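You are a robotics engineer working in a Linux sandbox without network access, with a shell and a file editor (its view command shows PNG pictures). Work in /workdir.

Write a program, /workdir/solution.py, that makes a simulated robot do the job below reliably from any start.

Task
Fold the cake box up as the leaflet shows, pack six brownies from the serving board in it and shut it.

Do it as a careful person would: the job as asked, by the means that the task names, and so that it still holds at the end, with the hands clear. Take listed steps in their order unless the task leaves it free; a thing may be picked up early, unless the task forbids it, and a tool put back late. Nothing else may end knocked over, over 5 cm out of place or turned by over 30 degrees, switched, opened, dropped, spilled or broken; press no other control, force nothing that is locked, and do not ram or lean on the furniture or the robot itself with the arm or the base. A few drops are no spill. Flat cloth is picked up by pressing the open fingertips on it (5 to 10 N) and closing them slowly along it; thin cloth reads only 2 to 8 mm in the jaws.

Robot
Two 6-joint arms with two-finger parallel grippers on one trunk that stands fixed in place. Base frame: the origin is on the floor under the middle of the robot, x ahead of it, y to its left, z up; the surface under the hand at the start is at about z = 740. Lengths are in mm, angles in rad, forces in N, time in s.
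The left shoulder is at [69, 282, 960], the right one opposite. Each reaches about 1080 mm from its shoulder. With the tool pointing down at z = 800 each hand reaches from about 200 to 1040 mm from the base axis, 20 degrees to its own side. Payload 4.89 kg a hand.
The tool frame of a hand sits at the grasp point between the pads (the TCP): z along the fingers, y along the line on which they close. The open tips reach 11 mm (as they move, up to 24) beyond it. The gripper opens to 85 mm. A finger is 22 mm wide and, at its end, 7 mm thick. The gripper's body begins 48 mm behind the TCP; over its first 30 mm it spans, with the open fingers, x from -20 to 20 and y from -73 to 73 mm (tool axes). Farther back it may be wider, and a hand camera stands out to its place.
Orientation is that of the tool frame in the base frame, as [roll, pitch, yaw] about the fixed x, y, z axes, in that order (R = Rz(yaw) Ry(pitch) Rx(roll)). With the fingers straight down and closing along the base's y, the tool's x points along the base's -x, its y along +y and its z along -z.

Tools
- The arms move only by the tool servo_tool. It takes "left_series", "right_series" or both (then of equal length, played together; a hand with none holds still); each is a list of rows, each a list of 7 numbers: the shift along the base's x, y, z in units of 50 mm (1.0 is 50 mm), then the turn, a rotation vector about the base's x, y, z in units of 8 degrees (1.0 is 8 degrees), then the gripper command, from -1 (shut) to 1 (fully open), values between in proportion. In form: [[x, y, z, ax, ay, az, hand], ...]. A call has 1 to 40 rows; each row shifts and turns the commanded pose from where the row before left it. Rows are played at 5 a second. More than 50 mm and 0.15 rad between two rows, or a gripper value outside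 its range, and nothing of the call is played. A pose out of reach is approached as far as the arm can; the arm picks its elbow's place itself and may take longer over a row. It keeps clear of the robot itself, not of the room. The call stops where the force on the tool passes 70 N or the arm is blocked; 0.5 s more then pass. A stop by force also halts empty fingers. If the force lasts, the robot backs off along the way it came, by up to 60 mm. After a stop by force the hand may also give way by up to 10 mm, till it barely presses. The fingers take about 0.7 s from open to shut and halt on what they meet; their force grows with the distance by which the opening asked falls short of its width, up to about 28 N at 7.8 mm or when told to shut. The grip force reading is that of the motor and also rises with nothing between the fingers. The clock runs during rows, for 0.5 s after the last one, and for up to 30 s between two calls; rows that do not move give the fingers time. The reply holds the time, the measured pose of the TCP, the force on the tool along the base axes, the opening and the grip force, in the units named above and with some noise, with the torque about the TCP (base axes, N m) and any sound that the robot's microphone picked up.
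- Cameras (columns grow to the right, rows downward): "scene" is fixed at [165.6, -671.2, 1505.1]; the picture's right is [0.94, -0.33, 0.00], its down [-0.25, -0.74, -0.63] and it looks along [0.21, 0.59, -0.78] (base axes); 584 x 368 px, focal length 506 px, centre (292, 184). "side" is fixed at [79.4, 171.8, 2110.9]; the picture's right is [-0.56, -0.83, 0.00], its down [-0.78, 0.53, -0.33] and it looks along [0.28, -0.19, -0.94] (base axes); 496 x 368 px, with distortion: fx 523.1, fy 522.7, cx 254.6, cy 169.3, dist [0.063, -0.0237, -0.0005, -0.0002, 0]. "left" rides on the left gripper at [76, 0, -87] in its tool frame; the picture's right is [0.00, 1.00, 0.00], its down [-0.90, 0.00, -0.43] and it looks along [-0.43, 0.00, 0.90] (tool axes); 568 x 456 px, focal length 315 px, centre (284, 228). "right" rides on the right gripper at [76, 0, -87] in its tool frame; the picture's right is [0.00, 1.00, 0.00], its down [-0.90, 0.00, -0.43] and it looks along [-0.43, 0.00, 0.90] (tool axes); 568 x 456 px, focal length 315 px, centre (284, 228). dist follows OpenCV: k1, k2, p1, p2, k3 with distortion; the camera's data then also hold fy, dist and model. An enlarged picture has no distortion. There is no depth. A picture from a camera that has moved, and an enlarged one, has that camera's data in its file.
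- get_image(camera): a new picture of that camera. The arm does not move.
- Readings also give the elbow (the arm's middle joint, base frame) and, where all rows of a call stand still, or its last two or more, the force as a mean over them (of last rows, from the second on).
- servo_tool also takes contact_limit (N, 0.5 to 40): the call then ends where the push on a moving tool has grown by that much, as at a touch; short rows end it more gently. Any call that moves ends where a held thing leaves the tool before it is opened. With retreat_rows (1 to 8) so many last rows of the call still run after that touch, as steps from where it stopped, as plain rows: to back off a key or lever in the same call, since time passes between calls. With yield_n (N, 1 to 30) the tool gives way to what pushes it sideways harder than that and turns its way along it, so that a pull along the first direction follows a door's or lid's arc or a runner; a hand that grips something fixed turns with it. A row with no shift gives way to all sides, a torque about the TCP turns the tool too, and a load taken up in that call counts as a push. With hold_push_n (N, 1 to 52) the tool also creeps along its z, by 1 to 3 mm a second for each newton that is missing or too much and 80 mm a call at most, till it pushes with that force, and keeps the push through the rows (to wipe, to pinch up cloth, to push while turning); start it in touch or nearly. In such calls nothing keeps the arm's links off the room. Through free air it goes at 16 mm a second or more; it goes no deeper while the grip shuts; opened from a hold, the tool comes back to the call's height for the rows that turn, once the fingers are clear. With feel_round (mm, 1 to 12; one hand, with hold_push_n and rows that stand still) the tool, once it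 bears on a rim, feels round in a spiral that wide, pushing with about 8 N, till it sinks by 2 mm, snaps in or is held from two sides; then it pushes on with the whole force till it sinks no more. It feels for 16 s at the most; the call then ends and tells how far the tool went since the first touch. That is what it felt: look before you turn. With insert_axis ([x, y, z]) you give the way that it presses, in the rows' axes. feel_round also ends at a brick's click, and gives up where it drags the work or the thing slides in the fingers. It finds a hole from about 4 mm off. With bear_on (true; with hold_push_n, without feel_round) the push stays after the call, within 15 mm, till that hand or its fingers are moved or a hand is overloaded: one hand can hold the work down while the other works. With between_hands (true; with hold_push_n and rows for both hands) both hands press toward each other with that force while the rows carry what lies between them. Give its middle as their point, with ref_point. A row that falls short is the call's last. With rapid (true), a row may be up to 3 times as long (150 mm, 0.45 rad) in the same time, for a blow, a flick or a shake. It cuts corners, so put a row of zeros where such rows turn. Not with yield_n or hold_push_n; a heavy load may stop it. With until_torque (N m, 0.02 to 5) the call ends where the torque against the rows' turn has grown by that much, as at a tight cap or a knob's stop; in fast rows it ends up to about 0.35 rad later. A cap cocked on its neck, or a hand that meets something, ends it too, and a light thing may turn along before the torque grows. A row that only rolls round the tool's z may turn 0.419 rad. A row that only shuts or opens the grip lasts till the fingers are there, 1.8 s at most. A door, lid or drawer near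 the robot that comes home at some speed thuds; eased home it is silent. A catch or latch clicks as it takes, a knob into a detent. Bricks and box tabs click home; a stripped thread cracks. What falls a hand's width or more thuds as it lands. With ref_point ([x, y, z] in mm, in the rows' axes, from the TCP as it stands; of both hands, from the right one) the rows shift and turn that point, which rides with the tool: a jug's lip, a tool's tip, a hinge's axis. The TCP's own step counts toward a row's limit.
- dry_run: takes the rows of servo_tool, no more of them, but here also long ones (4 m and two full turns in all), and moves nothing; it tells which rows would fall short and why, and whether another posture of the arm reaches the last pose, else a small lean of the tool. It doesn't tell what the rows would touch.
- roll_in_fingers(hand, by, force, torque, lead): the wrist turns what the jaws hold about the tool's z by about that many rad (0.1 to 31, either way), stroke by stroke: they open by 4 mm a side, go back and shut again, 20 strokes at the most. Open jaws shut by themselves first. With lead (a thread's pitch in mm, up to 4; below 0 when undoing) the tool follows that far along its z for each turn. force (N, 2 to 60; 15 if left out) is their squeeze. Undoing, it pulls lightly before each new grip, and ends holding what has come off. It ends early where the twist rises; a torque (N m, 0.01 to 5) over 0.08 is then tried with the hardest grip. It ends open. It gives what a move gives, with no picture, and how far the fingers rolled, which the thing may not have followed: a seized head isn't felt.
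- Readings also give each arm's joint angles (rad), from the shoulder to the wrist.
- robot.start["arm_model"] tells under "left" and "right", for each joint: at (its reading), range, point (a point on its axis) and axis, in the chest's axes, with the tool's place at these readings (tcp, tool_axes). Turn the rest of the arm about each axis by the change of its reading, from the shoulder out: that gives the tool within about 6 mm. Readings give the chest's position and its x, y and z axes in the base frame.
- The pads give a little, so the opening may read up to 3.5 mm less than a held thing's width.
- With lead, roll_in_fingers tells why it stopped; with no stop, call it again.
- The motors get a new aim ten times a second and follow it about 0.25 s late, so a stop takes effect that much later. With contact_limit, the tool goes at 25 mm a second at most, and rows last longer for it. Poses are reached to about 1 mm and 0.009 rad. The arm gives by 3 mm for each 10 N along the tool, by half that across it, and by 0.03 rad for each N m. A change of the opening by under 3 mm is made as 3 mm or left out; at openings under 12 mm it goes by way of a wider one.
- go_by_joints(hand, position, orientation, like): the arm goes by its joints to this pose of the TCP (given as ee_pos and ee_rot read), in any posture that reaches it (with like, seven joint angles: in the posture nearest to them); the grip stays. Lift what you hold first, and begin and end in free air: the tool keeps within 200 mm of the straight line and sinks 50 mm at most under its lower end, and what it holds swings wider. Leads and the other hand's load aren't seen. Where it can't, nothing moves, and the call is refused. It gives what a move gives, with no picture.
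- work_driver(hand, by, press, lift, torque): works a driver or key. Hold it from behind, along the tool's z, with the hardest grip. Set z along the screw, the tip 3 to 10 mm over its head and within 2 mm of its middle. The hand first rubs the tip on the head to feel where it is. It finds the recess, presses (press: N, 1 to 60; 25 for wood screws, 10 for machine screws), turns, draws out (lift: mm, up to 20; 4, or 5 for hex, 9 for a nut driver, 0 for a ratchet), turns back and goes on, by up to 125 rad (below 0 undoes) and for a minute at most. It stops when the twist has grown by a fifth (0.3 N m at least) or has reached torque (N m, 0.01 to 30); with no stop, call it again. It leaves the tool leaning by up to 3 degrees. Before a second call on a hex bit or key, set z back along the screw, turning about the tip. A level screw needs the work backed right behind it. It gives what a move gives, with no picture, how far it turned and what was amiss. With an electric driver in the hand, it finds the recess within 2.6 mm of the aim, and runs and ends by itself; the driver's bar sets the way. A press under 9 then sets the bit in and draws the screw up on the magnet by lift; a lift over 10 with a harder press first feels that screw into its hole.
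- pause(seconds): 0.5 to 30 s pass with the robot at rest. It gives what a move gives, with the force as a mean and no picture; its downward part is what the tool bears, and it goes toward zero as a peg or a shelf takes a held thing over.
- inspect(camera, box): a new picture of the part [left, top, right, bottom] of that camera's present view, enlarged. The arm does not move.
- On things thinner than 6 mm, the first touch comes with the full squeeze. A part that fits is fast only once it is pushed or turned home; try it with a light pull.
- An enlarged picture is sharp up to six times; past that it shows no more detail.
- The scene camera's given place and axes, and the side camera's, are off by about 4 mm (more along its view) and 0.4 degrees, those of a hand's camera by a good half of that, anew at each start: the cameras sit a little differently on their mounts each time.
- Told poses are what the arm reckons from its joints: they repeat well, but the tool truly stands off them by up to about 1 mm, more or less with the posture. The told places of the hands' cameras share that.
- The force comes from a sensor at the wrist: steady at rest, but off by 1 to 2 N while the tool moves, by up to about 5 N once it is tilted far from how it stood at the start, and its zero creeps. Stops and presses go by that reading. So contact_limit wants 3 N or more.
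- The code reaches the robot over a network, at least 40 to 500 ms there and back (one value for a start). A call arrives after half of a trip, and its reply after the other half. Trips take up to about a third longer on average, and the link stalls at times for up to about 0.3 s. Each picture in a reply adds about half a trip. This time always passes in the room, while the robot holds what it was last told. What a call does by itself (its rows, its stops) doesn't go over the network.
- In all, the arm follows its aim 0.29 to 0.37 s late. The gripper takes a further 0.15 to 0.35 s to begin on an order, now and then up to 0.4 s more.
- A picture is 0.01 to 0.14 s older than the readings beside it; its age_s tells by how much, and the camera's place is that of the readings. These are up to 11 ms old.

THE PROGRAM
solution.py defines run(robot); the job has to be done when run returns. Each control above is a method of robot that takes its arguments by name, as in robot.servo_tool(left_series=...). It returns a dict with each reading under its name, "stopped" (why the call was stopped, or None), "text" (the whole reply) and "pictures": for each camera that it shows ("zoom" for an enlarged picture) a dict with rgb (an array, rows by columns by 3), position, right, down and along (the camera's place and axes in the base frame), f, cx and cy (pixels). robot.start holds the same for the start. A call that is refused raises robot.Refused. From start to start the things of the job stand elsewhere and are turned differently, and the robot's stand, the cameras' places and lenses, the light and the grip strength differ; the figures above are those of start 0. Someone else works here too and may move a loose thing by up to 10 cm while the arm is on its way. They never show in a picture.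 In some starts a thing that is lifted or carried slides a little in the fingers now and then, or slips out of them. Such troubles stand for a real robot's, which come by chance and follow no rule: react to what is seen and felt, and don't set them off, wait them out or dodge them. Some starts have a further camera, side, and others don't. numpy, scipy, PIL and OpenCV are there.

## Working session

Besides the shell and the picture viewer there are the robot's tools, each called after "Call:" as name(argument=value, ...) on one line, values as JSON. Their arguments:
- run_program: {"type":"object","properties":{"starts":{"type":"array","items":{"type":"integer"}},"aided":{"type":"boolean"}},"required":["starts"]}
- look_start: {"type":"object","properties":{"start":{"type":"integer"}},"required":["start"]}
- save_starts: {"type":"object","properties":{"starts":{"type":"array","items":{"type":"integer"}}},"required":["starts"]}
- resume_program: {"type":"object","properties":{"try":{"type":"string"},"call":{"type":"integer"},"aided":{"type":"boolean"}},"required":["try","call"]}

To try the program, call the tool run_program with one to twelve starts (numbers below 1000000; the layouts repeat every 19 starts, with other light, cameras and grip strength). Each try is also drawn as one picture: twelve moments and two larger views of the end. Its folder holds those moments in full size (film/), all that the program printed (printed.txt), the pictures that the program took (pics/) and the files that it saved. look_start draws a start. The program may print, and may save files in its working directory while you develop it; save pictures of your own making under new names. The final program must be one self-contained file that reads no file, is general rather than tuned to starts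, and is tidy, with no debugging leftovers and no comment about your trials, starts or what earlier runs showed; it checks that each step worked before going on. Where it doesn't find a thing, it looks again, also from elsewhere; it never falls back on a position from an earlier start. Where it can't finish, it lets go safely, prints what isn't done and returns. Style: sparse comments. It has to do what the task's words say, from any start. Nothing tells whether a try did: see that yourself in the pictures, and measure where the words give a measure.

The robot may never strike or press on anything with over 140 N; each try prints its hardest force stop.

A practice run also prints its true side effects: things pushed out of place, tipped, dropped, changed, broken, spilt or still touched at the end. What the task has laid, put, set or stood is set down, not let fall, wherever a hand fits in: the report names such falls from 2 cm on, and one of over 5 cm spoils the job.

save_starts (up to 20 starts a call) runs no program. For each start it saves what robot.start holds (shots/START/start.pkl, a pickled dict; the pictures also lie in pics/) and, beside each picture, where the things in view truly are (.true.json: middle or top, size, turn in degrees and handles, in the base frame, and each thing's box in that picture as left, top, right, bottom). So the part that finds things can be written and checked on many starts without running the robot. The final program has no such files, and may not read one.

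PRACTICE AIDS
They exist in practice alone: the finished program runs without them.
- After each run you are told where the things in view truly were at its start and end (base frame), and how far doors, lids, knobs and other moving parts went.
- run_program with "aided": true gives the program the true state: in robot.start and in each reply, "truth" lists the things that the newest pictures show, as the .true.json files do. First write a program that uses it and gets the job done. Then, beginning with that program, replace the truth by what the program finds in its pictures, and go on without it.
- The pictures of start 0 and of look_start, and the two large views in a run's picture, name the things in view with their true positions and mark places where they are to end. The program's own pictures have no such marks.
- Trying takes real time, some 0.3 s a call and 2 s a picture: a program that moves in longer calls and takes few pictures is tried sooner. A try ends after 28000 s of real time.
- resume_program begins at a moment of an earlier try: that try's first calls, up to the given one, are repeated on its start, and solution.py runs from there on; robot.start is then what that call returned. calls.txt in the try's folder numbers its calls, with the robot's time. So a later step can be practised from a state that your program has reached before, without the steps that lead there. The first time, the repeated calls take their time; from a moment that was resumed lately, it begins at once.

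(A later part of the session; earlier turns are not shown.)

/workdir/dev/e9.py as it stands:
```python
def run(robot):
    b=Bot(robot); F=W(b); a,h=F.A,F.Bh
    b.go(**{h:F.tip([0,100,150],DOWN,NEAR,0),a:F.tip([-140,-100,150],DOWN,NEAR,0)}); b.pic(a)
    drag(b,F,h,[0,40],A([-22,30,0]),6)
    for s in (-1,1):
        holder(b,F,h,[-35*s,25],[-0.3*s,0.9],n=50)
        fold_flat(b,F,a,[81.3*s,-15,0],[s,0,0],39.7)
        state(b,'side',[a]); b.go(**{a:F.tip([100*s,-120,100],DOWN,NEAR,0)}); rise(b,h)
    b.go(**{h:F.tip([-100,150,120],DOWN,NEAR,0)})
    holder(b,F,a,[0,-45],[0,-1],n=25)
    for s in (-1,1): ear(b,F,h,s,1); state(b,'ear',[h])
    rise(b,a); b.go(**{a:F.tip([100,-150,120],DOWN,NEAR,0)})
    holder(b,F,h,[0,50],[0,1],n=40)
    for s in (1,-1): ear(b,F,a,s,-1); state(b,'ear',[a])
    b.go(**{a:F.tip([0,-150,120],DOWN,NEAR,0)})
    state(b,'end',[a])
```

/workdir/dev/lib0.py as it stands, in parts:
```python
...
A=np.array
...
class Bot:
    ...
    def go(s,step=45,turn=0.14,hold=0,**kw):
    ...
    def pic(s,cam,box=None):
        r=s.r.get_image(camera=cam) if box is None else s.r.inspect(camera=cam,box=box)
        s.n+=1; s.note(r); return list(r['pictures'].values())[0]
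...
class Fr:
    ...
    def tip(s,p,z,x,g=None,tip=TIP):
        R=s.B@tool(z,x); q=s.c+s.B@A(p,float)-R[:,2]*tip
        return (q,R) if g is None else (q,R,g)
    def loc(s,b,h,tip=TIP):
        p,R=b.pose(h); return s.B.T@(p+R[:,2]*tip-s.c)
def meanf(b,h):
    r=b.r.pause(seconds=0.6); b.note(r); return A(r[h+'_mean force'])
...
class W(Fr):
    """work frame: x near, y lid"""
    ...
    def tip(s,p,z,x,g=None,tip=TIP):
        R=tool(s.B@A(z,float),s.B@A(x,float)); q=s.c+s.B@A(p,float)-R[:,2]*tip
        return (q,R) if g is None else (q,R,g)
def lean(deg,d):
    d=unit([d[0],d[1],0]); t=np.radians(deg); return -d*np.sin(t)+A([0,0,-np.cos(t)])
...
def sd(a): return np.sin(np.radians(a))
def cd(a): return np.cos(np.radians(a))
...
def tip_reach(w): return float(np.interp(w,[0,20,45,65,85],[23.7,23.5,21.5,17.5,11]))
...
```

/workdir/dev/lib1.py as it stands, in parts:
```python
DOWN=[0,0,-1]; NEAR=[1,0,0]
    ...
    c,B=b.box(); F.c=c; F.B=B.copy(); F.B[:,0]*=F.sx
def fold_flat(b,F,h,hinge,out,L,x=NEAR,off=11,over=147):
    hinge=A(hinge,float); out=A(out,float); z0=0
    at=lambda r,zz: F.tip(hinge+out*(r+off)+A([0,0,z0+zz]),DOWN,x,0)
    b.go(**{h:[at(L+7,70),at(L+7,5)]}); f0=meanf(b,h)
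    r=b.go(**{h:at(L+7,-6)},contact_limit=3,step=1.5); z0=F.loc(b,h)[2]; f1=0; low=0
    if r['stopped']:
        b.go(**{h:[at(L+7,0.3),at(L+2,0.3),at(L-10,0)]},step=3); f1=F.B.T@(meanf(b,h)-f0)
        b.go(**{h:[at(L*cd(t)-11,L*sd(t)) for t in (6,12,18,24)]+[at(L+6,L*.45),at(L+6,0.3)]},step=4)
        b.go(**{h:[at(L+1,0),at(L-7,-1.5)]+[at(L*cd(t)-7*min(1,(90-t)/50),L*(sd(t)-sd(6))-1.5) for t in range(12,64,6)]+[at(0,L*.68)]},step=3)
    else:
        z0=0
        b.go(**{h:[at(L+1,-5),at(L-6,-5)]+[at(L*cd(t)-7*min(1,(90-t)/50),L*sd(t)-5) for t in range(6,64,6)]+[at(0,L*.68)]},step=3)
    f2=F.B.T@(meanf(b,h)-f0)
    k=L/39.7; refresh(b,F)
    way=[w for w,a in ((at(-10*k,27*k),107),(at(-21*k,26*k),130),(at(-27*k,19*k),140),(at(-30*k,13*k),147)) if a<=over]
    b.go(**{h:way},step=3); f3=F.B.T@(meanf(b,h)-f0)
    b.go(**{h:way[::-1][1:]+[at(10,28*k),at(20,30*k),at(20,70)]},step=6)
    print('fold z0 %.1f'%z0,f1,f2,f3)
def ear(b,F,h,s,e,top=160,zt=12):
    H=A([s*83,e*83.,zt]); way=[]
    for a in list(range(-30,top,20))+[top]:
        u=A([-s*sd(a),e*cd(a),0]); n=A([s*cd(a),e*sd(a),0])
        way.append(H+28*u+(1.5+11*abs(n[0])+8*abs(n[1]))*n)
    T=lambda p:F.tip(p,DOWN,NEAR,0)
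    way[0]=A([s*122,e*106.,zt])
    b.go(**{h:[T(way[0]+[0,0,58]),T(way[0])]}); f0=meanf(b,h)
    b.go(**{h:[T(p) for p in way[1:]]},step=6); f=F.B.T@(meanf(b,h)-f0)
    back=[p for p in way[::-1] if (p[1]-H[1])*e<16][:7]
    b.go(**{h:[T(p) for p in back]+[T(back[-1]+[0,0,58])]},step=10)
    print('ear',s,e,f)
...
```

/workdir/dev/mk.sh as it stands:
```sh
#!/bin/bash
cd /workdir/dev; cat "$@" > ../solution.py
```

```bash
cd /workdir/dev; cat > e11.py <<'E'
def chain(b):
    P=b.parts; g=lambda k:P['cake box '+k]['now'] if 'cake box '+k in P and P['cake box '+k]['n']==b.n else np.nan
    return ' '.join('%s=%.0f'%(k[:1]+k.split()[-1][:1],g(k)) for k in ('front wall','wall top','inner wall','left front ear','right front ear','left side','right side') if g(k)==g(k))
def uz(F,u,z,lam=0,w=0,off=0):
    """pose: point `off` inward of the tip centre is at (u,z)"""
    return F.tip([0,-86.5-u-off*cd(lam),z-off*sd(lam)],lean(lam,[0,-1]),NEAR,w,tip=tip_reach(w))
def run(robot):
    b=Bot(robot); F=W(b); a,h=F.A,F.Bh
    at=lambda u,zz,lam=0: uz(F,u,zz,lam,0,6.5)
    b.go(**{a:[at(90,60),at(90,5)]}); f0=meanf(b,a)
    b.go(**{a:at(90,-6)},contact_limit=3,step=1.5); z0=F.loc(b,a)[2]
    def rep(t):
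        f=F.B.T@(meanf(b,a)-f0); q=F.loc(b,a)
        print(t,'u%.1f z%.1f w%.0f f%s'%(-q[1]-86.5,q[2]-z0,b.last[a+'_gripper_width'],f),chain(b))
    b.go(**{a:[at(90,z0+.3),at(83-7,z0)]+[at((76-6*t/40)*cd(t),z0+(76-6*t/40)*sd(t)) for t in range(5,41,5)]+[at(95,48),at(92,z0+6,20)]},step=4); rep('st1')
    b.pic('side')
    for u,z,l in ((78,6,20),(70,9,30),(62,11,40),(50,12,45),(40,15,45),(30,20,45),(18,28,40),(0,32,35),(0,42,30),(-8,50,25),(-18,54,20),(-28,55,15)):
        b.go(**{a:at(u,z0+z,l)},step=4); rep((u,z))
    b.pic('side'); b.pic(a); b.pic(h)
E
./mk.sh lib0.py lib1.py e11.py
```

```text
(no output)
```

Call:
resume_program(try="025_start4", call=73, aided=true)

```text
start 4: the program ran to its end; ended at 203 s after 34 calls; force stops 0; side effects: brownie box is still touched; picture: runs/029_start4/film.png
truly, at the start (base frame, mm): cake box middle [506.0, -77.0, 741.0], turned 174.0 degrees; brownie middle [724.0, 91.0, 759.0], turned -87.0 degrees; cake box inside top [506.0, -79.0, 743.0], turned 174.0 degrees; brownie middle [760.0, -194.0, 759.0], turned -81.0 degrees; brownie middle [735.0, 20.0, 759.0], turned -82.0 degrees; brownie middle [713.0, 163.0, 759.0], turned -80.0 degrees; brownie middle [738.0, -52.0, 759.0], turned -78.0 degrees; brownie middle [749.0, -123.0, 759.0], turned -85.0 degrees; cake box left lid wing middle [577.0, -295.0, 741.0], turned to 0.0 degrees (shut 90.0, open 0.0); cake box left back ear middle [596.0, -192.0, 741.0], turned to 0.0 degrees (shut 90.0, open 0.0); cake box lid middle [486.0, -284.0, 741.0], turned to 0.0 degrees (shut 90.0, open 0.0); cake box lid flap middle [476.0, -380.0, 741.0], turned to 0.0 degrees (shut 90.0, open 0.0); cake box back wall middle [496.0, -183.0,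 741.0], turned to -0.0 degrees (shut 90.0, open 0.0); cake box left side middle [607.0, -87.0, 741.0], turned to 0.0 degrees (shut 90.0, open 0.0); cake box right lid wing middle [394.0, -277.0, 741.0], turned to 0.0 degrees (shut 90.0, open 0.0); snowman head middle [753.0, 413.0, 767.0], turned -90.0 degrees
truly, at the end (base frame, mm): cake box middle [497.0, -62.0, 741.0], turned 177.0 degrees; brownie middle [724.0, 91.0, 759.0], turned -87.0 degrees; cake box inside top [497.0, -63.0, 743.0], turned 177.0 degrees; brownie middle [760.0, -194.0, 759.0], turned -81.0 degrees; brownie middle [735.0, 20.0, 759.0], turned -82.0 degrees; brownie middle [713.0, 163.0, 759.0], turned -80.0 degrees; brownie middle [738.0, -52.0, 759.0], turned -78.0 degrees; brownie middle [749.0, -123.0, 759.0], turned -85.0 degrees; cake box back wall middle [493.0, -168.0, 741.0], turned to 0.4 degrees (shut 90.0, open 0.0); cake box right back ear middle [429.0, -143.0, 765.0], turned to 86.1 degrees (shut 90.0, open 0.0); cake box left back ear middle [558.0, -150.0, 766.0], turned to 84.5 degrees (shut 90.0, open 0.0); cake box right front ear middle [439.0, 27.0, 766.0], turned to 84.3 degrees (shut 90.0, open 0.0); cake box front wall middle [502.0, 44.0, 742.0], turned to 1.1 degrees (shut 90.0, open 0.0); cake box inner wall middle [504.0, 74.0, 763.0], turned to 60.0 degrees (shut 90.0, open 0.0); cake box left front ear middle [564.0, 20.0, 766.0], turned to 86.3 degrees (shut 90.0, open 0.0); cake box wall top middle [503.0, 67.0, 743.0], turned to 16.1 degrees (shut 90.0, open 0.0)
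truly, parts that move: cake box left lid wing turns from 90 (shut) to 0 (open) degrees: 0 at the start, 0 to 0 on the way, 0 at the end; cake box left back ear turns from 90 (shut) to 0 (open) degrees: 0 at the start, 0 to 84.6 on the way, 84.5 at the end; cake box lid turns from 90 (shut) to 0 (open) degrees: 0 at the start, -0.3 to 0 on the way, -0.3 at the end; cake box lid flap turns from 90 (shut) to 0 (open) degrees: 0 at the start, 0 to 0 on the way, 0 at the end; cake box back wall turns from 90 (shut) to 0 (open) degrees: -0 at the start, -0 to 0.4 on the way, 0.4 at the end; cake box left side turns from 90 (shut) to 0 (open) degrees: 0 at the start, 0 to 75.3 on the way, 75.3 at the end; cake box right lid wing turns from 90 (shut) to 0 (open) degrees: 0 at the start, 0 to 0 on the way, 0 at the end; cake box right back ear turns from 90 (shut) to 0 (open) degrees: 86.2 at the start, 86.1 to 86.2 on the way, 86.1 at the end
st1 u98.7 z3.7 w0 f[ 0.7  0.1 -0.3] fw=1 wt=13 iw=-2 ls=75 rs=77
(78, 6) u86.5 z4.3 w0 f[ 0.1 -4.1  0.1] fw=-0 wt=13 iw=-0 ls=75 rs=77
(70, 9) u82.4 z7.6 w0 f[  2.5 -19.2   5.7] fw=-0 wt=17 iw=2 ls=75 rs=77
(62, 11) u76.8 z11.9 w0 f[  1.6 -28.2  11.3] fw=-0 wt=21 iw=5 ls=75 rs=77
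(50, 12) u69.7 z18.3 w0 f[  4.6 -42.9  28.5] fw=-0 wt=26 iw=12 ls=75 rs=77
(40, 15) u53.7 z27.3 w0 f[  6.6 -24.6  44.6] fw=-0 wt=0 iw=71 le=86 re=84
(30, 20) u37.7 z16.6 w0 f[ 0.7 -6.8  1.8] fw=2 wt=33 iw=79 le=86 re=84
(18, 28) u24.9 z25.3 w0 f[ 1.  -4.4  1.1] fw=7 wt=36 iw=96 le=86 re=84
(0, 32) u6.9 z29.1 w0 f[ 1.2 -2.7  0.6] fw=6 wt=35 iw=111 le=86 re=84
(0, 42) u6.7 z39.6 w0 f[ 1.3  0.4 -1. ] fw=1 wt=16 iw=60 le=86 re=84
(-8, 50) u-1.0 z48.3 w0 f[ 1.  -0.3 -1. ] fw=1 wt=16 iw=60 le=86 re=84
(-18, 54) u-10.7 z52.7 w0 f[ 0.5 -0.2 -0.3] fw=1 wt=16 iw=60 le=86 re=84
(-28, 55) u-20.6 z54.0 w0 f[ 0.1 -0.1 -0.4] fw=1 wt=16 iw=60 le=86 re=84
```

```bash
cd /workdir/dev; python3 - <<'E'
s=open('e11.py').read()
s=s.replace("at=lambda u,zz,lam=0: uz(F,u,zz,lam,0,6.5)","at=lambda u,zz,lam=0: F.tip([0,-86.5-u-11*cd(lam),zz-11*sd(lam)],lean(lam,[0,-1]),[0,1,0],0)")
s=s.replace("at(92,z0+6,20)","at(90,z0+6,12)")
s=s[:s.index("    for u,z,l in")]+"""    for u,z,l in [(78,6,12),(70,10,22),(62,11,25),(51,12,25)]+[(round(51*cd(t)),round(1.5+51*sd(t)),25) for t in (22,35,50,65,80,92,102)]+[(-18,54,20),(-25,54,15)]:
        b.go(**{a:at(u,z0+z,l)},step=4); rep((u,z))
    b.pic('side'); b.pic(a); b.pic(h)
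"""
open('e11.py','w').write(s)
E
./mk.sh lib0.py lib1.py e11.py
```

```text
(no output)
```

Call:
resume_program(try="025_start4", call=73, aided=true)

```text
start 4: the program ran to its end; ended at 207 s after 36 calls; force stops 0; side effects: brownie box is still touched; brownie box inner is still touched; picture: runs/030_start4/film.png
truly, at the start (base frame, mm): cake box middle [506.0, -77.0, 741.0], turned 174.0 degrees; brownie middle [724.0, 91.0, 759.0], turned -87.0 degrees; cake box inside top [506.0, -79.0, 743.0], turned 174.0 degrees; brownie middle [760.0, -194.0, 759.0], turned -81.0 degrees; brownie middle [735.0, 20.0, 759.0], turned -82.0 degrees; brownie middle [713.0, 163.0, 759.0], turned -80.0 degrees; brownie middle [738.0, -52.0, 759.0], turned -78.0 degrees; brownie middle [749.0, -123.0, 759.0], turned -85.0 degrees; cake box left lid wing middle [577.0, -295.0, 741.0], turned to 0.0 degrees (shut 90.0, open 0.0); cake box left back ear middle [596.0, -192.0, 741.0], turned to 0.0 degrees (shut 90.0, open 0.0); cake box lid middle [486.0, -284.0, 741.0], turned to 0.0 degrees (shut 90.0, open 0.0); cake box lid flap middle [476.0, -380.0, 741.0], turned to 0.0 degrees (shut 90.0, open 0.0); cake box back wall middle [496.0, -183.0, 741.0], turned to -0.0 degrees (shut 90.0, open 0.0); cake box left side middle [607.0, -87.0, 741.0], turned to 0.0 degrees (shut 90.0, open 0.0); cake box right lid wing middle [394.0, -277.0, 741.0], turned to 0.0 degrees (shut 90.0, open 0.0); snowman head middle [753.0, 413.0, 767.0], turned -90.0 degrees
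truly, at the end (base frame, mm): cake box middle [497.0, -60.0, 741.0], turned 178.0 degrees; brownie middle [724.0, 91.0, 759.0], turned -87.0 degrees; cake box inside top [497.0, -62.0, 743.0], turned 178.0 degrees; brownie middle [760.0, -194.0, 759.0], turned -81.0 degrees; brownie middle [735.0, 20.0, 759.0], turned -82.0 degrees; brownie middle [713.0, 163.0, 759.0], turned -80.0 degrees; brownie middle [738.0, -52.0, 759.0], turned -78.0 degrees; brownie middle [749.0, -123.0, 759.0], turned -85.0 degrees; cake box inner wall middle [499.0, 1.0, 796.0], turned to 10.5 degrees (shut 90.0, open 0.0); cake box wall top middle [500.0, 19.0, 783.0], turned to 37.1 degrees (shut 90.0, open 0.0); cake box back wall middle [492.0, -166.0, 741.0], turned to 0.5 degrees (shut 90.0, open 0.0); cake box front wall middle [500.0, 24.0, 761.0], turned to 96.9 degrees (shut 90.0, open 0.0); cake box right back ear middle [429.0, -142.0, 766.0], turned to 86.1 degrees (shut 90.0, open 0.0); cake box left back ear middle [559.0, -148.0, 766.0], turned to 84.5 degrees (shut 90.0, open 0.0); cake box left front ear middle [567.0, 9.0, 766.0], turned to 119.0 degrees (shut 90.0, open 0.0); cake box right front ear middle [432.0, 11.0, 765.0], turned to 127.5 degrees (shut 90.0, open 0.0)
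truly, parts that move: cake box left lid wing turns from 90 (shut) to 0 (open) degrees: 0 at the start, 0 to 0 on the way, 0 at the end; cake box left back ear turns from 90 (shut) to 0 (open) degrees: 0 at the start, 0 to 84.6 on the way, 84.5 at the end; cake box lid turns from 90 (shut) to 0 (open) degrees: 0 at the start, -0.3 to 0 on the way, -0.3 at the end; cake box lid flap turns from 90 (shut) to 0 (open) degrees: 0 at the start, 0 to 0 on the way, 0 at the end; cake box back wall turns from 90 (shut) to 0 (open) degrees: -0 at the start, -0 to 0.5 on the way, 0.5 at the end; cake box left side turns from 90 (shut) to 0 (open) degrees: 0 at the start, 0 to 75.3 on the way, 75.3 at the end; cake box right lid wing turns from 90 (shut) to 0 (open) degrees: 0 at the start, 0 to 0 on the way, 0 at the end; cake box right back ear turns from 90 (shut) to 0 (open) degrees: 86.2 at the start, 86.1 to 86.2 on the way, 86.1 at the end
st1 u100.7 z4.3 w0 f[0.4 0.1 0.1] fw=-0 wt=18 iw=4 ls=75 rs=77
(78, 6) u89.1 z4.2 w0 f[ 0.4 -0.  -0.4] fw=-0 wt=18 iw=4 ls=75 rs=77
(70, 10) u80.6 z6.3 w0 f[ 0.6 -0.3 -0.4] fw=3 wt=23 iw=7 ls=75 rs=77
(62, 11) u72.9 z6.5 w0 f[ 1.2 -1.3 -0.4] fw=5 wt=27 iw=8 re=84 rs=77
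(51, 12) u61.4 z7.9 w0 f[ 1.1 -2.2 -0.8] fw=9 wt=34 iw=11 le=86 re=84
(47, 21) u57.4 z16.5 w0 f[ 0.6 -0.6 -2.4] fw=16 wt=34 iw=11 le=86 re=84
(42, 31) u52.5 z26.7 w0 f[ 2.2 -2.2 -2.4] fw=26 wt=30 iw=9 le=86 re=84
(33, 41) u43.9 z36.8 w0 f[ 1.6 -2.8 -1.7] fw=41 wt=30 iw=9 le=86 re=84
(22, 48) u32.7 z44.6 w0 f[ 1.  -2.6 -1.1] fw=55 wt=29 iw=8 le=86 re=84
(9, 52) u20.0 z49.0 w0 f[ 1.2 -2.8  0.8] fw=70 wt=28 iw=8 le=86 re=84
(-2, 52) u9.0 z49.2 w0 f[ 0.  -2.4  1.1] fw=83 wt=28 iw=8 le=87 re=88
(-11, 51) u0.4 z48.3 w0 f[ 0.4 -2.1  0.9] fw=93 wt=28 iw=8 le=99 re=100
(-18, 54) u-6.4 z51.9 w0 f[-0.1 -3.2  0.6] fw=95 wt=32 iw=8 le=111 re=116
(-25, 54) u-12.9 z53.3 w0 f[ 0.5 -3.   1.2] fw=97 wt=37 iw=10 le=119 re=128
```

```bash
cd /workdir/dev; python3 - <<'E'
s=open('e11.py').read()
s=s[:s.index("    for u,z,l in")]+"""    b.go(**{a:[at(u,z0+z,l) for u,z,l in [(78,6,12),(70,10,22),(62,11,25),(51,12,25)]+[(51*cd(t),1.5+51*sd(t),25) for t in (22,35,50,65,80,92)]+[(-10,55,20),(-17,58,15)]]},step=5); rep('up')
    b.go(**{a:uz(F,-11,z0+56,15)},turn=0.14); rep('turned'); b.pic('side')
    for u,z,l,w in [(-13,56,15,45),(-19,51,25,40),(-24,42,25,29),(-26,32,20,29),(-23,22,12,25),(-15,15,3,16),(-8.3,14,0,8)]:
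        b.go(**{a:uz(F,u,z0+z,l,w,w/2)},step=3,hold=2); rep((u,z))
        t=b.reply['text']
        if 'click' in t or 'sound' in t: print(t[-300:])
    b.go(**{a:uz(F,-3.4,z0+14,0,30)},hold=3); rep('open')
    b.go(**{a:uz(F,-3.4,z0+90,0,30)},hold=3); rep('up')
    b.pic('side'); b.pic(a); b.pic(h)
"""
open('e11.py','w').write(s)
E
./mk.sh lib0.py lib1.py e11.py
```

```text
(no output)
```

Call:
resume_program(try="025_start4", call=73, aided=true)

```text
start 4: the program ran to its end; ended at 217 s after 33 calls; force stops 0; side effects: brownie box is still touched; picture: runs/031_start4/film.png
truly, at the start (base frame, mm): cake box middle [506.0, -77.0, 741.0], turned 174.0 degrees; brownie middle [724.0, 91.0, 759.0], turned -87.0 degrees; cake box inside top [506.0, -79.0, 743.0], turned 174.0 degrees; brownie middle [760.0, -194.0, 759.0], turned -81.0 degrees; brownie middle [735.0, 20.0, 759.0], turned -82.0 degrees; brownie middle [713.0, 163.0, 759.0], turned -80.0 degrees; brownie middle [738.0, -52.0, 759.0], turned -78.0 degrees; brownie middle [749.0, -123.0, 759.0], turned -85.0 degrees; cake box left lid wing middle [577.0, -295.0, 741.0], turned to 0.0 degrees (shut 90.0, open 0.0); cake box left back ear middle [596.0, -192.0, 741.0], turned to 0.0 degrees (shut 90.0, open 0.0); cake box lid middle [486.0, -284.0, 741.0], turned to 0.0 degrees (shut 90.0, open 0.0); cake box lid flap middle [476.0, -380.0, 741.0], turned to 0.0 degrees (shut 90.0, open 0.0); cake box back wall middle [496.0, -183.0, 741.0], turned to -0.0 degrees (shut 90.0, open 0.0); cake box left side middle [607.0, -87.0, 741.0], turned to 0.0 degrees (shut 90.0, open 0.0); cake box right lid wing middle [394.0, -277.0, 741.0], turned to 0.0 degrees (shut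 90.0, open 0.0); snowman head middle [753.0, 413.0, 767.0], turned -90.0 degrees
truly, at the end (base frame, mm): cake box middle [497.0, -59.0, 741.0], turned 177.0 degrees; brownie middle [724.0, 91.0, 759.0], turned -87.0 degrees; cake box inside top [497.0, -61.0, 743.0], turned 177.0 degrees; brownie middle [760.0, -194.0, 759.0], turned -81.0 degrees; brownie middle [735.0, 20.0, 759.0], turned -82.0 degrees; brownie middle [713.0, 163.0, 759.0], turned -80.0 degrees; brownie middle [738.0, -52.0, 759.0], turned -78.0 degrees; brownie middle [749.0, -123.0, 759.0], turned -85.0 degrees; cake box back wall middle [492.0, -165.0, 742.0], turned to 0.6 degrees (shut 90.0, open 0.0); cake box inner wall middle [501.0, 40.0, 800.0], turned to 3.2 degrees (shut 90.0, open 0.0); cake box right back ear middle [431.0, -141.0, 764.0], turned to 86.1 degrees (shut 90.0, open 0.0); cake box left back ear middle [556.0, -147.0, 764.0], turned to 84.5 degrees (shut 90.0, open 0.0); cake box wall top middle [502.0, 46.0, 778.0], turned to 44.9 degrees (shut 90.0, open 0.0); cake box front wall middle [501.0, 37.0, 758.0], turned to 59.1 degrees (shut 90.0, open 0.0); cake box right side middle [412.0, -56.0, 761.0], turned to 80.3 degrees (shut 90.0, open 0.0); cake box left side middle [582.0, -63.0, 761.0], turned to 79.6 degrees (shut 90.0, open 0.0)
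truly, parts that move: cake box left lid wing turns from 90 (shut) to 0 (open) degrees: 0 at the start, 0 to 0 on the way, 0 at the end; cake box left back ear turns from 90 (shut) to 0 (open) degrees: 0 at the start, 0 to 84.6 on the way, 84.5 at the end; cake box lid turns from 90 (shut) to 0 (open) degrees: 0 at the start, -0.3 to 0 on the way, -0.3 at the end; cake box lid flap turns from 90 (shut) to 0 (open) degrees: 0 at the start, 0 to 0 on the way, 0 at the end; cake box back wall turns from 90 (shut) to 0 (open) degrees: -0 at the start, -0 to 0.6 on the way, 0.6 at the end; cake box left side turns from 90 (shut) to 0 (open) degrees: 0 at the start, 0 to 79.6 on the way, 79.6 at the end; cake box right lid wing turns from 90 (shut) to 0 (open) degrees: 0 at the start, 0 to 0 on the way, 0 at the end; cake box right back ear turns from 90 (shut) to 0 (open) degrees: 86.2 at the start, 86.1 to 86.2 on the way, 86.1 at the end
st1 u101.9 z4.2 w0 f[0.4 0.3 0.1] fw=1 wt=13 iw=0 ls=75 rs=77
up u-5.1 z55.9 w0 f[ 0.4 -3.6 -0.1] fw=95 wt=26 iw=6 le=108 re=112
turned u-9.6 z57.3 w0 f[ 0.7 -2.1  1. ] fw=94 wt=26 iw=7 le=103 re=106
(-13, 56) u9.3 z50.1 w45 f[ 0.7 -1.2  2.3] fw=94 wt=27 iw=7 le=104 re=108
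(-19, 51) u-0.9 z44.3 w41 f[ 1.6 -2.4  4.8] fw=96 wt=34 iw=9 le=113 re=122
(-24, 42) u-10.1 z39.1 w29 f[ 0.8 -2.9  6.5] fw=101 wt=53 iw=11 le=136 re=142
(-26, 32) u-13.2 z38.3 w31 f[ 4.4 -2.2 23.8] fw=102 wt=58 iw=10 le=143 re=144
(-23, 22) u-15.6 z38.9 w30 f[ 8.4  5.7 42.3] fw=102 wt=63 iw=7 le=147 re=148
(-15, 15) u-13.6 z41.6 w19 f[10.1  8.1 59.3] fw=101 wt=70 iw=3 le=151 re=152
(-8.3, 14) u-14.7 z41.7 w11 f[ 9.6 18.8 60. ] fw=98 wt=78 iw=-1 le=155 re=155
open u-4.0 z16.6 w35 f[-0.4 -0.3  6.5] fw=83 wt=79 iw=6 le=107 re=106
up u-2.9 z89.5 w28 f[ 0.3 -0.  -0.5] fw=59 wt=45 iw=3 ls=80 rs=80
```

```bash
cd /workdir/dev; grep -n get_image ../runs/025_start4/calls.txt | head -3; cat > e12.py <<'E'
def run(robot):
    b=Bot(robot); F=W(b); a,h=F.A,F.Bh; s=-1
    at=lambda r,zz: F.tip([s*(81.3+r+11),-10,zz],DOWN,NEAR,0)
    ang=lambda:b.parts['cake box left side']['now']
    b.go(**{a:[at(25,60),at(25,27)]}); f0=meanf(b,a)
    def test(way,back):
        b.go(**{a:way},step=5); f=F.B.T@(meanf(b,a)-f0); t=ang(); q=F.loc(b,a); e=b.parts['cake box left front ear']['now']
        b.go(**{a:back},step=5); print(way[-1][0][0].round(),'at %.1f'%t,f,q,'ear',e,'rest %.1f'%ang())
    for r in (6,3,0,-4,-10,-20): test([at(r,27)],[at(20,27)])
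    b.go(**{a:[at(20,55),at(-35,55),at(-35,20)]})
    for r in (-19,-17,-15,-12): test([at(r,20)],[at(-35,20)])
    b.go(**{a:[at(-35,55),at(35,55),at(35,27)]})
    for r in (0,-10): test([at(r,27)],[at(30,27)])
    pre=[at(-10,27),at(-21,26),at(-27,19)]
    for z in (13,9,6,4): test(pre+[at(-28,z)],pre[::-1]+[at(20,27)])
E
./mk.sh lib0.py lib1.py e12.py
```

```text
2:2 2.1 s get_image
22:22 48.9 s get_image
36:36 82.4 s get_image
```

Call:
resume_program(try="025_start4", call=22, aided=true)

```text
start 4: the program ran to its end; ended at 144 s after 52 calls; force stops 0; side effects: brownie box is still touched; picture: runs/032_start4/film.png
truly, at the start (base frame, mm): cake box middle [506.0, -77.0, 741.0], turned 174.0 degrees; brownie middle [724.0, 91.0, 759.0], turned -87.0 degrees; cake box inside top [506.0, -79.0, 743.0], turned 174.0 degrees; brownie middle [760.0, -194.0, 759.0], turned -81.0 degrees; brownie middle [735.0, 20.0, 759.0], turned -82.0 degrees; brownie middle [713.0, 163.0, 759.0], turned -80.0 degrees; brownie middle [738.0, -52.0, 759.0], turned -78.0 degrees; brownie middle [749.0, -123.0, 759.0], turned -85.0 degrees; cake box left lid wing middle [577.0, -295.0, 741.0], turned to 0.0 degrees (shut 90.0, open 0.0); cake box left back ear middle [596.0, -192.0, 741.0], turned to 0.0 degrees (shut 90.0, open 0.0); cake box lid middle [486.0, -284.0, 741.0], turned to 0.0 degrees (shut 90.0, open 0.0); cake box lid flap middle [476.0, -380.0, 741.0], turned to 0.0 degrees (shut 90.0, open 0.0); cake box back wall middle [496.0, -183.0, 741.0], turned to -0.0 degrees (shut 90.0, open 0.0); cake box left side middle [607.0, -87.0, 741.0], turned to 0.0 degrees (shut 90.0, open 0.0); cake box right lid wing middle [394.0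, -277.0, 741.0], turned to 0.0 degrees (shut 90.0, open 0.0); snowman head middle [753.0, 413.0, 767.0], turned -90.0 degrees
truly, at the end (base frame, mm): cake box middle [493.0, -58.0, 741.0], turned 178.0 degrees; brownie middle [724.0, 91.0, 759.0], turned -87.0 degrees; cake box inside top [493.0, -60.0, 743.0], turned 178.0 degrees; brownie middle [760.0, -194.0, 759.0], turned -81.0 degrees; brownie middle [735.0, 20.0, 759.0], turned -82.0 degrees; brownie middle [713.0, 163.0, 759.0], turned -80.0 degrees; brownie middle [738.0, -52.0, 759.0], turned -78.0 degrees; brownie middle [749.0, -123.0, 759.0], turned -85.0 degrees; cake box left side middle [573.0, -61.0, 761.0], turned to 93.7 degrees (shut 90.0, open 0.0); cake box right side middle [392.0, -54.0, 742.0], turned to 0.4 degrees (shut 90.0, open 0.0); cake box back wall middle [489.0, -164.0, 741.0], turned to 0.4 degrees (shut 90.0, open 0.0); cake box right back ear middle [389.0, -160.0, 742.0], turned to 0.8 degrees (shut 90.0, open 0.0); cake box left front ear middle [592.0, 40.0, 762.0], turned to -39.8 degrees (shut 90.0, open 0.0); cake box left back ear middle [584.0, -162.0, 762.0], turned to -39.8 degrees (shut 90.0, open 0.0); serving board middle [739.0, -16.0, 744.0], turned -83.0 degrees; cake box front wall middle [497.0, 48.0, 742.0], turned to 0.1 degrees (shut 90.0, open 0.0)
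truly, parts that move: cake box left lid wing turns from 90 (shut) to 0 (open) degrees: 0 at the start, 0 to 0 on the way, 0 at the end; cake box left back ear turns from 90 (shut) to 0 (open) degrees: 0 at the start, -76.4 to 0.2 on the way, -39.8 at the end; cake box lid turns from 90 (shut) to 0 (open) degrees: 0 at the start, 0 to 0 on the way, -0 at the end; cake box lid flap turns from 90 (shut) to 0 (open) degrees: 0 at the start, 0 to 0 on the way, 0 at the end; cake box back wall turns from 90 (shut) to 0 (open) degrees: -0 at the start, -0 to 0.4 on the way, 0.4 at the end; cake box left side turns from 90 (shut) to 0 (open) degrees: 0 at the start, 0 to 160 on the way, 93.7 at the end; cake box right lid wing turns from 90 (shut) to 0 (open) degrees: 0 at the start, 0 to 0 on the way, 0 at the end; cake box left front ear turns from 90 (shut) to 0 (open) degrees: 0 at the start, -76.5 to 0 on the way, -39.8 at the end
591.0 at 82.8 [-1.3  0.2  0.1] [-98.7  -9.6  27.2] ear -10.7 rest 79.4
588.0 at 86.7 [-1.2  0.4 -0. ] [-96.1  -9.5  27.2] ear -10.7 rest 79.4
585.0 at 92.1 [-1.9  0.7  0.3] [-92.9 -10.   26.9] ear -10.7 rest 79.4
581.0 at 100.8 [-2.6  1.1  0.1] [-89.1 -10.1  27. ] ear -10.6 rest 79.4
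575.0 at 112.5 [-3.5 -0.3 -0.1] [-83.8  -9.9  26.5] ear -10.6 rest 79.4
565.0 at 128.5 [-3.8 -0.2  0.7] [-73.5 -10.3  27.3] ear -10.6 rest 79.4
566.0 at 76.8 [ 0.2 -0.2 -0.2] [-73.8  -9.8  19.5] ear -10.6 rest 76.8
568.0 at 71.9 [0.6 0.3 0.1] [-75.4  -9.6  19.9] ear -10.6 rest 71.9
570.0 at 66.4 [ 0.9  0.1 -0.3] [-77.5 -10.   19.7] ear -10.6 rest 66.4
573.0 at 59.9 [2.  0.2 0. ] [-80.5  -9.4  20.1] ear -8.8 rest 62.4
585.0 at 93.4 [-2.  -0.1  0.9] [-93.1  -9.8  27.2] ear -8.8 rest 79.4
575.0 at 114.0 [-2.9  0.1  1.1] [-83.   -9.8  26.9] ear -8.8 rest 79.4
CHECK call 27 clear 12 row 14 lim 1.18 err 0.1
557.0 at 146.7 [-2.9 -3.4 13.7] [-66.8 -10.   19.7] ear -28.6 rest 83.8
CHECK call 29 clear 9 row 13 lim 1.20 err 0.0
CHECK call 30 clear 11 row 0 lim 1.19 err 0.0
557.0 at 152.0 [-1.8 -1.9 17.8] [-66.3  -9.9  16.7] ear -47.9 rest 87.5
CHECK call 31 clear 8 row 13 lim 1.20 err 0.0
CHECK call 32 clear 10 row 0 lim 1.19 err 0.0
557.0 at 159.2 [ 0.5 -1.6 16.4] [-65.2  -9.8  13. ] ear -73.5 rest 91.2
CHECK call 33 clear 7 row 14 lim 1.20 err 0.0
CHECK call 34 clear 9 row 0 lim 1.19 err 0.0
557.0 at 160.0 [-0.4 -1.6 18.3] [-65.5  -9.5  12. ] ear -76.5 rest 93.7
```

```bash
cd /workdir/dev
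python3 - <<'E'
s=open('lib1.py').read()
s=s.replace("(at(-30*k,13*k),147))","(at(-28*k,13*k),147),(at(-28*k,5*k),158))").replace("over=147","over=158")
s=s.replace("    way[0]=A([s*122,e*106.,zt])","    way=[A([s*135,e*92.,zt]),A([s*125,e*104.,zt])]+way[1:]")
s+='''
def nudge(b,F,h,s,y):
    at=lambda r,zz: F.tip([s*(81.3+r+11),y,zz],DOWN,NEAR,0)
    b.go(**{h:[at(20,70),at(20,27)]}); b.go(**{h:[at(-2,27),at(15,27),at(15,70)]},step=6)
'''
open('lib1.py','w').write(s)
s=open('e9.py').read()
s=s.replace("[-35*s,25]","[-42*s,30]").replace("ear(b,F,a,s,-1);","ear(b,F,a,s,-1); nudge(b,F,a,s,-50);").replace("A([-22,30,0]),6","A([-32,45,0]),10")
open('e9.py','w').write(s)
E
./mk.sh lib0.py lib1.py e9.py; python3 mock.py 4
```

```text
4 
```

Call:
run_program(starts=[4], aided=true)

```text
start 4: the program ran to its end; ended at 181 s after 77 calls; force stops 0; side effects: brownie box is still touched; picture: runs/033_start4/film.png
truly, at the start (base frame, mm): cake box middle [506.0, -77.0, 741.0], turned 174.0 degrees; brownie middle [724.0, 91.0, 759.0], turned -87.0 degrees; cake box inside top [506.0, -79.0, 743.0], turned 174.0 degrees; brownie middle [760.0, -194.0, 759.0], turned -81.0 degrees; brownie middle [735.0, 20.0, 759.0], turned -82.0 degrees; brownie middle [713.0, 163.0, 759.0], turned -80.0 degrees; brownie middle [738.0, -52.0, 759.0], turned -78.0 degrees; brownie middle [749.0, -123.0, 759.0], turned -85.0 degrees; cake box left lid wing middle [577.0, -295.0, 741.0], turned to 0.0 degrees (shut 90.0, open 0.0); cake box left back ear middle [596.0, -192.0, 741.0], turned to 0.0 degrees (shut 90.0, open 0.0); cake box lid middle [486.0, -284.0, 741.0], turned to 0.0 degrees (shut 90.0, open 0.0); cake box lid flap middle [476.0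, -380.0, 741.0], turned to 0.0 degrees (shut 90.0, open 0.0); cake box back wall middle [496.0, -183.0, 741.0], turned to -0.0 degrees (shut 90.0, open 0.0); cake box left side middle [607.0, -87.0, 741.0], turned to 0.0 degrees (shut 90.0, open 0.0); cake box right lid wing middle [394.0, -277.0, 741.0], turned to 0.0 degrees (shut 90.0, open 0.0); snowman head middle [753.0, 413.0, 767.0], turned -90.0 degrees
truly, at the end (base frame, mm): cake box middle [492.0, -57.0, 741.0], turned 175.0 degrees; brownie middle [724.0, 91.0, 759.0], turned -87.0 degrees; cake box inside top [492.0, -59.0, 743.0], turned 175.0 degrees; brownie middle [760.0, -194.0, 759.0], turned -81.0 degrees; brownie middle [735.0, 20.0, 759.0], turned -82.0 degrees; brownie middle [713.0, 163.0, 759.0], turned -80.0 degrees; brownie middle [738.0, -52.0, 759.0], turned -78.0 degrees; brownie middle [749.0, -123.0, 759.0], turned -85.0 degrees; cake box back wall middle [483.0, -163.0, 742.0], turned to 0.6 degrees (shut 90.0, open 0.0); cake box left back ear middle [546.0, -147.0, 763.0], turned to 86.0 degrees (shut 90.0, open 0.0); cake box right back ear middle [410.0, -133.0, 770.0], turned to 91.9 degrees (shut 90.0, open 0.0); cake box left side middle [575.0, -64.0, 761.0], turned to 84.9 degrees (shut 90.0, open 0.0); cake box right side middle [399.0, -49.0, 757.0], turned to 51.6 degrees (shut 90.0, open 0.0); cake box inner wall middle [505.0, 94.0, 742.0], turned to -0.0 degrees (shut 90.0, open 0.0); cake box wall top middle [503.0, 72.0, 742.0], turned to -0.0 degrees (shut 90.0, open 0.0); cake box right front ear middle [425.0, 34.0, 772.0], turned to 86.3 degrees (shut 90.0, open 0.0)
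truly, parts that move: cake box left lid wing turns from 90 (shut) to 0 (open) degrees: 0 at the start, 0 to 0 on the way, 0 at the end; cake box left back ear turns from 90 (shut) to 0 (open) degrees: 0 at the start, -71.1 to 158.3 on the way, 86 at the end; cake box lid turns from 90 (shut) to 0 (open) degrees: 0 at the start, -0.5 to 0 on the way, -0.5 at the end; cake box lid flap turns from 90 (shut) to 0 (open) degrees: 0 at the start, 0 to 0 on the way, 0 at the end; cake box back wall turns from 90 (shut) to 0 (open) degrees: -0 at the start, -0 to 0.6 on the way, 0.6 at the end; cake box left side turns from 90 (shut) to 0 (open) degrees: 0 at the start, 0 to 158.8 on the way, 84.9 at the end; cake box right lid wing turns from 90 (shut) to 0 (open) degrees: 0 at the start, 0 to 0 on the way, 0 at the end; cake box left front ear turns from 90 (shut) to 0 (open) degrees: 0 at the start, -71.1 to 94.8 on the way, 52.9 at the end
drag [ 2.3 -4.2  9.9] 86.0
{'name': 'cake box', 'centre': [486.0, -48.0, 741.0], 'size': [163.0, 173.0, 3.0], 'yaw': 180.0, 'tilt': 0, 'foot_top_z': [740.0, 743.0], 'n': 7}
fold z0 -0.3 [-20.6  -0.9  -0.3] [-4.5  0.1  1.8] [-0.5 -1.2 21.9]
side Lbe=-34.2 Lfe=-34.2 Lside=84.5 Rbe=1.0 [485.0, -47.0, 741.0] 180.0 0
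fold z0 0.0 0 [ 4.9 -0.1  2.2] [ 5.4 -2.5 22.5]
side Lbe=-34.2 Lfe=-34.1 Lside=84.5 Rbe=-39.4 Rfe=-39.4 Rside=87.4 [490.0, -47.0, 741.0] 179.0 0
ear -1 1 [ 0.7  0.6 -0.2]
ear Lbe=86.1 Lfe=-14.2 Lside=69.6 Rfe=-39.4 Rside=87.3 [492.0, -47.0, 741.0] -179.0 0
ear 1 1 [-0.8  0.5 -0.5]
ear Lfe=-17.1 Lside=72.5 Rbe=91.9 Rfe=-39.6 Rside=80.8 [492.0, -43.0, 741.0] 180.0 0
ear 1 -1 [-0.8 -0.4 -0.1]
ear Lbe=86.0 Lside=72.8 Rbe=91.9 Rfe=86.4 Rside=51.6 [492.0, -43.0, 741.0] 180.0 0
ear -1 -1 [-13.4 -30.6   0.3]
ear bw=0.6 Lbe=86.0 Lfe=52.9 Lside=84.9 Rbe=91.9 Rside=51.6 [492.0, -57.0, 741.0] 175.0 0
end bw=0.6 Lbe=86.0 Lside=84.9 Rbe=91.9 Rfe=86.3 Rside=51.6 [492.0, -57.0, 741.0] 175.0 0
```

```bash
cd /workdir/dev; python3 - <<'E'
s=open('e11.py').read()
s=s[:s.index("    b.go(**{a:[at(u,z0+z,l) for")]+"""    b.go(**{a:[at(u,z0+z,l) for u,z,l in [(78,6,12),(70,10,22),(62,11,25),(51,12,25)]+[(51*cd(t),1.5+51*sd(t),25) for t in (22,35,50)]]},step=5); rep('up')
    for u,z,l in [(50,42,25),(42,52,25),(28,50,25),(15,42,25),(8,32,25)]:
        b.go(**{a:at(u,z0+z,l)},step=4); rep((u,z))
    b.go(**{a:[at(30,z0+45,25),at(70,z0+50,25),at(90,z0+90,25)]},step=8); rep('rel')
    def po(P,O):
        d=A(O,float)-P; w=np.linalg.norm(d); l=np.degrees(np.arctan2(-d[1],d[0]))
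        return uz(F,P[0],z0+P[1],l,w,w/2)
    oo=lambda O,l,w:po(A(O)+w*A([-cd(l),sd(l)]),O)
    b.go(**{a:oo((85,60),50,84)},hold=3)
    for O in [(55,9),(33,12),(22,22),(10,26)]:
        b.go(**{a:oo(O,50,84)},step=5); rep(O)
    for P,O in [((-22,62),(10,26)),((-22,50),(9,26)),((-24,40),(6,24)),((-25,31),(3,20)),((-22,22),(2,17)),((-15,15),(1.5,14)),((-8,14),(1,14))]:
        b.go(**{a:po(P,O)},step=3,hold=3); rep(P)
        t=b.reply['text']
        if 'click' in t or 'sound' in t: print(t[-300:])
    b.go(**{a:uz(F,-3.4,z0+14,0,30)},hold=3); rep('open')
    b.go(**{a:uz(F,-3.4,z0+90,0,30)},hold=3); rep('up')
    b.pic('side'); b.pic(a); b.pic(h)
"""
open('e11.py','w').write(s)
E
./mk.sh lib0.py lib1.py e11.py
```

```text
(no output)
```

Call:
resume_program(try="025_start4", call=73, aided=true)

```text
start 4: the program ran to its end; ended at 242 s after 51 calls; force stops 0; side effects: brownie box is still touched; picture: runs/034_start4/film.png
truly, at the start (base frame, mm): cake box middle [506.0, -77.0, 741.0], turned 174.0 degrees; brownie middle [724.0, 91.0, 759.0], turned -87.0 degrees; cake box inside top [506.0, -79.0, 743.0], turned 174.0 degrees; brownie middle [760.0, -194.0, 759.0], turned -81.0 degrees; brownie middle [735.0, 20.0, 759.0], turned -82.0 degrees; brownie middle [713.0, 163.0, 759.0], turned -80.0 degrees; brownie middle [738.0, -52.0, 759.0], turned -78.0 degrees; brownie middle [749.0, -123.0, 759.0], turned -85.0 degrees; cake box left lid wing middle [577.0, -295.0, 741.0], turned to 0.0 degrees (shut 90.0, open 0.0); cake box left back ear middle [596.0, -192.0, 741.0], turned to 0.0 degrees (shut 90.0, open 0.0); cake box lid middle [486.0, -284.0, 741.0], turned to 0.0 degrees (shut 90.0, open 0.0); cake box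 lid flap middle [476.0, -380.0, 741.0], turned to 0.0 degrees (shut 90.0, open 0.0); cake box back wall middle [496.0, -183.0, 741.0], turned to -0.0 degrees (shut 90.0, open 0.0); cake box left side middle [607.0, -87.0, 741.0], turned to 0.0 degrees (shut 90.0, open 0.0); cake box right lid wing middle [394.0, -277.0, 741.0], turned to 0.0 degrees (shut 90.0, open 0.0); snowman head middle [753.0, 413.0, 767.0], turned -90.0 degrees
truly, at the end (base frame, mm): cake box middle [497.0, -60.0, 741.0], turned 178.0 degrees; brownie middle [724.0, 91.0, 759.0], turned -87.0 degrees; cake box inside top [497.0, -62.0, 743.0], turned 178.0 degrees; brownie middle [760.0, -194.0, 759.0], turned -81.0 degrees; brownie middle [735.0, 20.0, 759.0], turned -82.0 degrees; brownie middle [713.0, 163.0, 759.0], turned -80.0 degrees; brownie middle [738.0, -52.0, 759.0], turned -78.0 degrees; brownie middle [749.0, -123.0, 759.0], turned -85.0 degrees; cake box back wall middle [493.0, -166.0, 742.0], turned to 0.8 degrees (shut 90.0, open 0.0); cake box right back ear middle [429.0, -142.0, 765.0], turned to 86.1 degrees (shut 90.0, open 0.0); cake box left back ear middle [558.0, -148.0, 766.0], turned to 84.5 degrees (shut 90.0, open 0.0); cake box inner wall middle [502.0, 61.0, 795.0], turned to 1.4 degrees (shut 90.0, open 0.0); cake box wall top middle [502.0, 54.0, 774.0], turned to 21.1 degrees (shut 90.0, open 0.0); cake box front wall middle [501.0, 40.0, 756.0], turned to 48.4 degrees (shut 90.0, open 0.0); cake box right side middle [411.0, -56.0, 761.0], turned to 77.1 degrees (shut 90.0, open 0.0); cake box left side middle [583.0, -63.0, 760.0], turned to 75.2 degrees (shut 90.0, open 0.0)
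truly, parts that move: cake box left lid wing turns from 90 (shut) to 0 (open) degrees: 0 at the start, 0 to 0 on the way, 0 at the end; cake box left back ear turns from 90 (shut) to 0 (open) degrees: 0 at the start, 0 to 84.6 on the way, 84.5 at the end; cake box lid turns from 90 (shut) to 0 (open) degrees: 0 at the start, -0.3 to 0 on the way, -0.3 at the end; cake box lid flap turns from 90 (shut) to 0 (open) degrees: 0 at the start, 0 to 0 on the way, 0 at the end; cake box back wall turns from 90 (shut) to 0 (open) degrees: -0 at the start, -0 to 0.8 on the way, 0.8 at the end; cake box left side turns from 90 (shut) to 0 (open) degrees: 0 at the start, 0 to 75.3 on the way, 75.2 at the end; cake box right lid wing turns from 90 (shut) to 0 (open) degrees: 0 at the start, 0 to 0 on the way, 0 at the end; cake box right back ear turns from 90 (shut) to 0 (open) degrees: 86.2 at the start, 86.1 to 86.2 on the way, 86.1 at the end
st1 u101.2 z4.3 w0 f[0.4 0.3 0.1] fw=0 wt=20 iw=-0 ls=75 rs=77
up u44.0 z36.4 w0 f[ 2.6 -3.3 -1.3] fw=40 wt=33 iw=4 le=86 re=84
(50, 42) u60.5 z38.1 w0 f[ 0.5  0.1 -1.1] fw=29 wt=27 iw=3 le=86 re=84
(42, 52) u53.2 z47.8 w0 f[ 1.6 -0.9 -0.8] fw=37 wt=28 iw=3 le=86 re=84
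(28, 50) u39.7 z47.1 w0 f[ 1.  -3.6  1.5] fw=45 wt=38 iw=5 le=86 re=84
(15, 42) u26.6 z39.0 w0 f[ 0.6 -3.4  1.3] fw=65 wt=27 iw=2 le=86 re=84
(8, 32) u20.9 z39.9 w0 f[  6.1 -10.5  27.5] fw=70 wt=38 iw=2 le=86 re=84
rel u101.1 z85.7 w0 f[ 0.9  0.3 -0.8] fw=36 wt=21 iw=2 ls=75 rs=77
(55, 9) u20.0 z34.4 w84 f[ 1.8  0.8 -0.3] fw=36 wt=21 iw=2 le=86 re=84
(33, 12) u-2.1 z37.4 w84 f[1.6 0.6 0. ] fw=36 wt=21 iw=1 le=86 re=84
(22, 22) u-13.4 z47.4 w84 f[ 1.7 -0.6 -0.8] fw=44 wt=21 iw=1 le=86 re=84
(10, 26) u-24.5 z51.6 w85 f[ 1.8 -3.3 -0.3] fw=64 wt=21 iw=1 le=86 re=84
(-22, 62) u-6.6 z42.8 w48 f[ 1.5 -1.6 -1. ] fw=66 wt=21 iw=1 le=86 re=84
(-22, 50) u-5.4 z37.7 w40 f[ 2.2 -1.9 -2.6] fw=67 wt=21 iw=1 le=86 re=84
(-24, 40) u-7.4 z32.0 w34 f[-0.2 -3.7 -0.3] fw=72 wt=21 iw=1 le=86 re=84
(-25, 31) u-9.5 z26.8 w31 f[ 0.5 -4.7  0.7] fw=77 wt=21 iw=1 le=86 re=86
(-22, 22) u-7.8 z21.2 w26 f[ 0.2 -3.3  0.9] fw=78 wt=20 iw=1 le=86 re=86
(-15, 15) u-5.2 z16.1 w17 f[-0.5 -2.2  0.8] fw=84 wt=19 iw=0 le=88 re=88
(-8, 14) u-2.1 z15.3 w9 f[-0.1 -2.3  1. ] fw=88 wt=14 iw=-2 le=89 re=89
open u-1.8 z13.8 w30 f[-0.  -0.4 -0. ] fw=72 wt=21 iw=1 le=86 re=84
up u-2.3 z90.3 w30 f[ 0.   0.3 -0.1] fw=48 wt=21 iw=1 ls=75 rs=77
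```

```bash
cd /workdir/dev; python3 - <<'E'
s=open('e11.py').read()
i=s.index("    b.go(**{a:[at(90,z0+.3)"); j=s.index("    def po(")
s=s[:i]+"""    b.go(**{a:[at(90,z0+.3),at(83-7,z0)]+[at((76-6*t/40)*cd(t),z0+(76-6*t/40)*sd(t)) for t in range(5,41,5)]+[at(92,48),at(90,z0+1)]},step=4); rep('st1')
    b.pic('side')
    for u,z in [(78,3),(70,13),(58,22),(40,28),(25,27),(14,22)]:
        b.go(**{a:at(u,z0+z)},step=4); rep((u,z))
    b.go(**{a:[at(25,z0+27),at(55,z0+27),at(55,z0+0.3)]},step=8); rep('rel')
    L=40.5
    for t in (0,12,24,36,48,60,75):
        b.go(**{a:at(L*cd(t)-7*min(1,(90-t)/50),z0+L*sd(t)-1.5-4*t/60)},step=4); rep(t)
    b.go(**{a:[at(50,z0+34),at(90,z0+90)]},step=8); rep('rel')
"""+s[j:]
s=s.replace("[(55,9),(33,12),(22,22),(10,26)]","[(45,16),(22,22),(10,26)]")
open('e11.py','w').write(s)
E
./mk.sh lib0.py lib1.py e11.py
```

```text
(no output)
```

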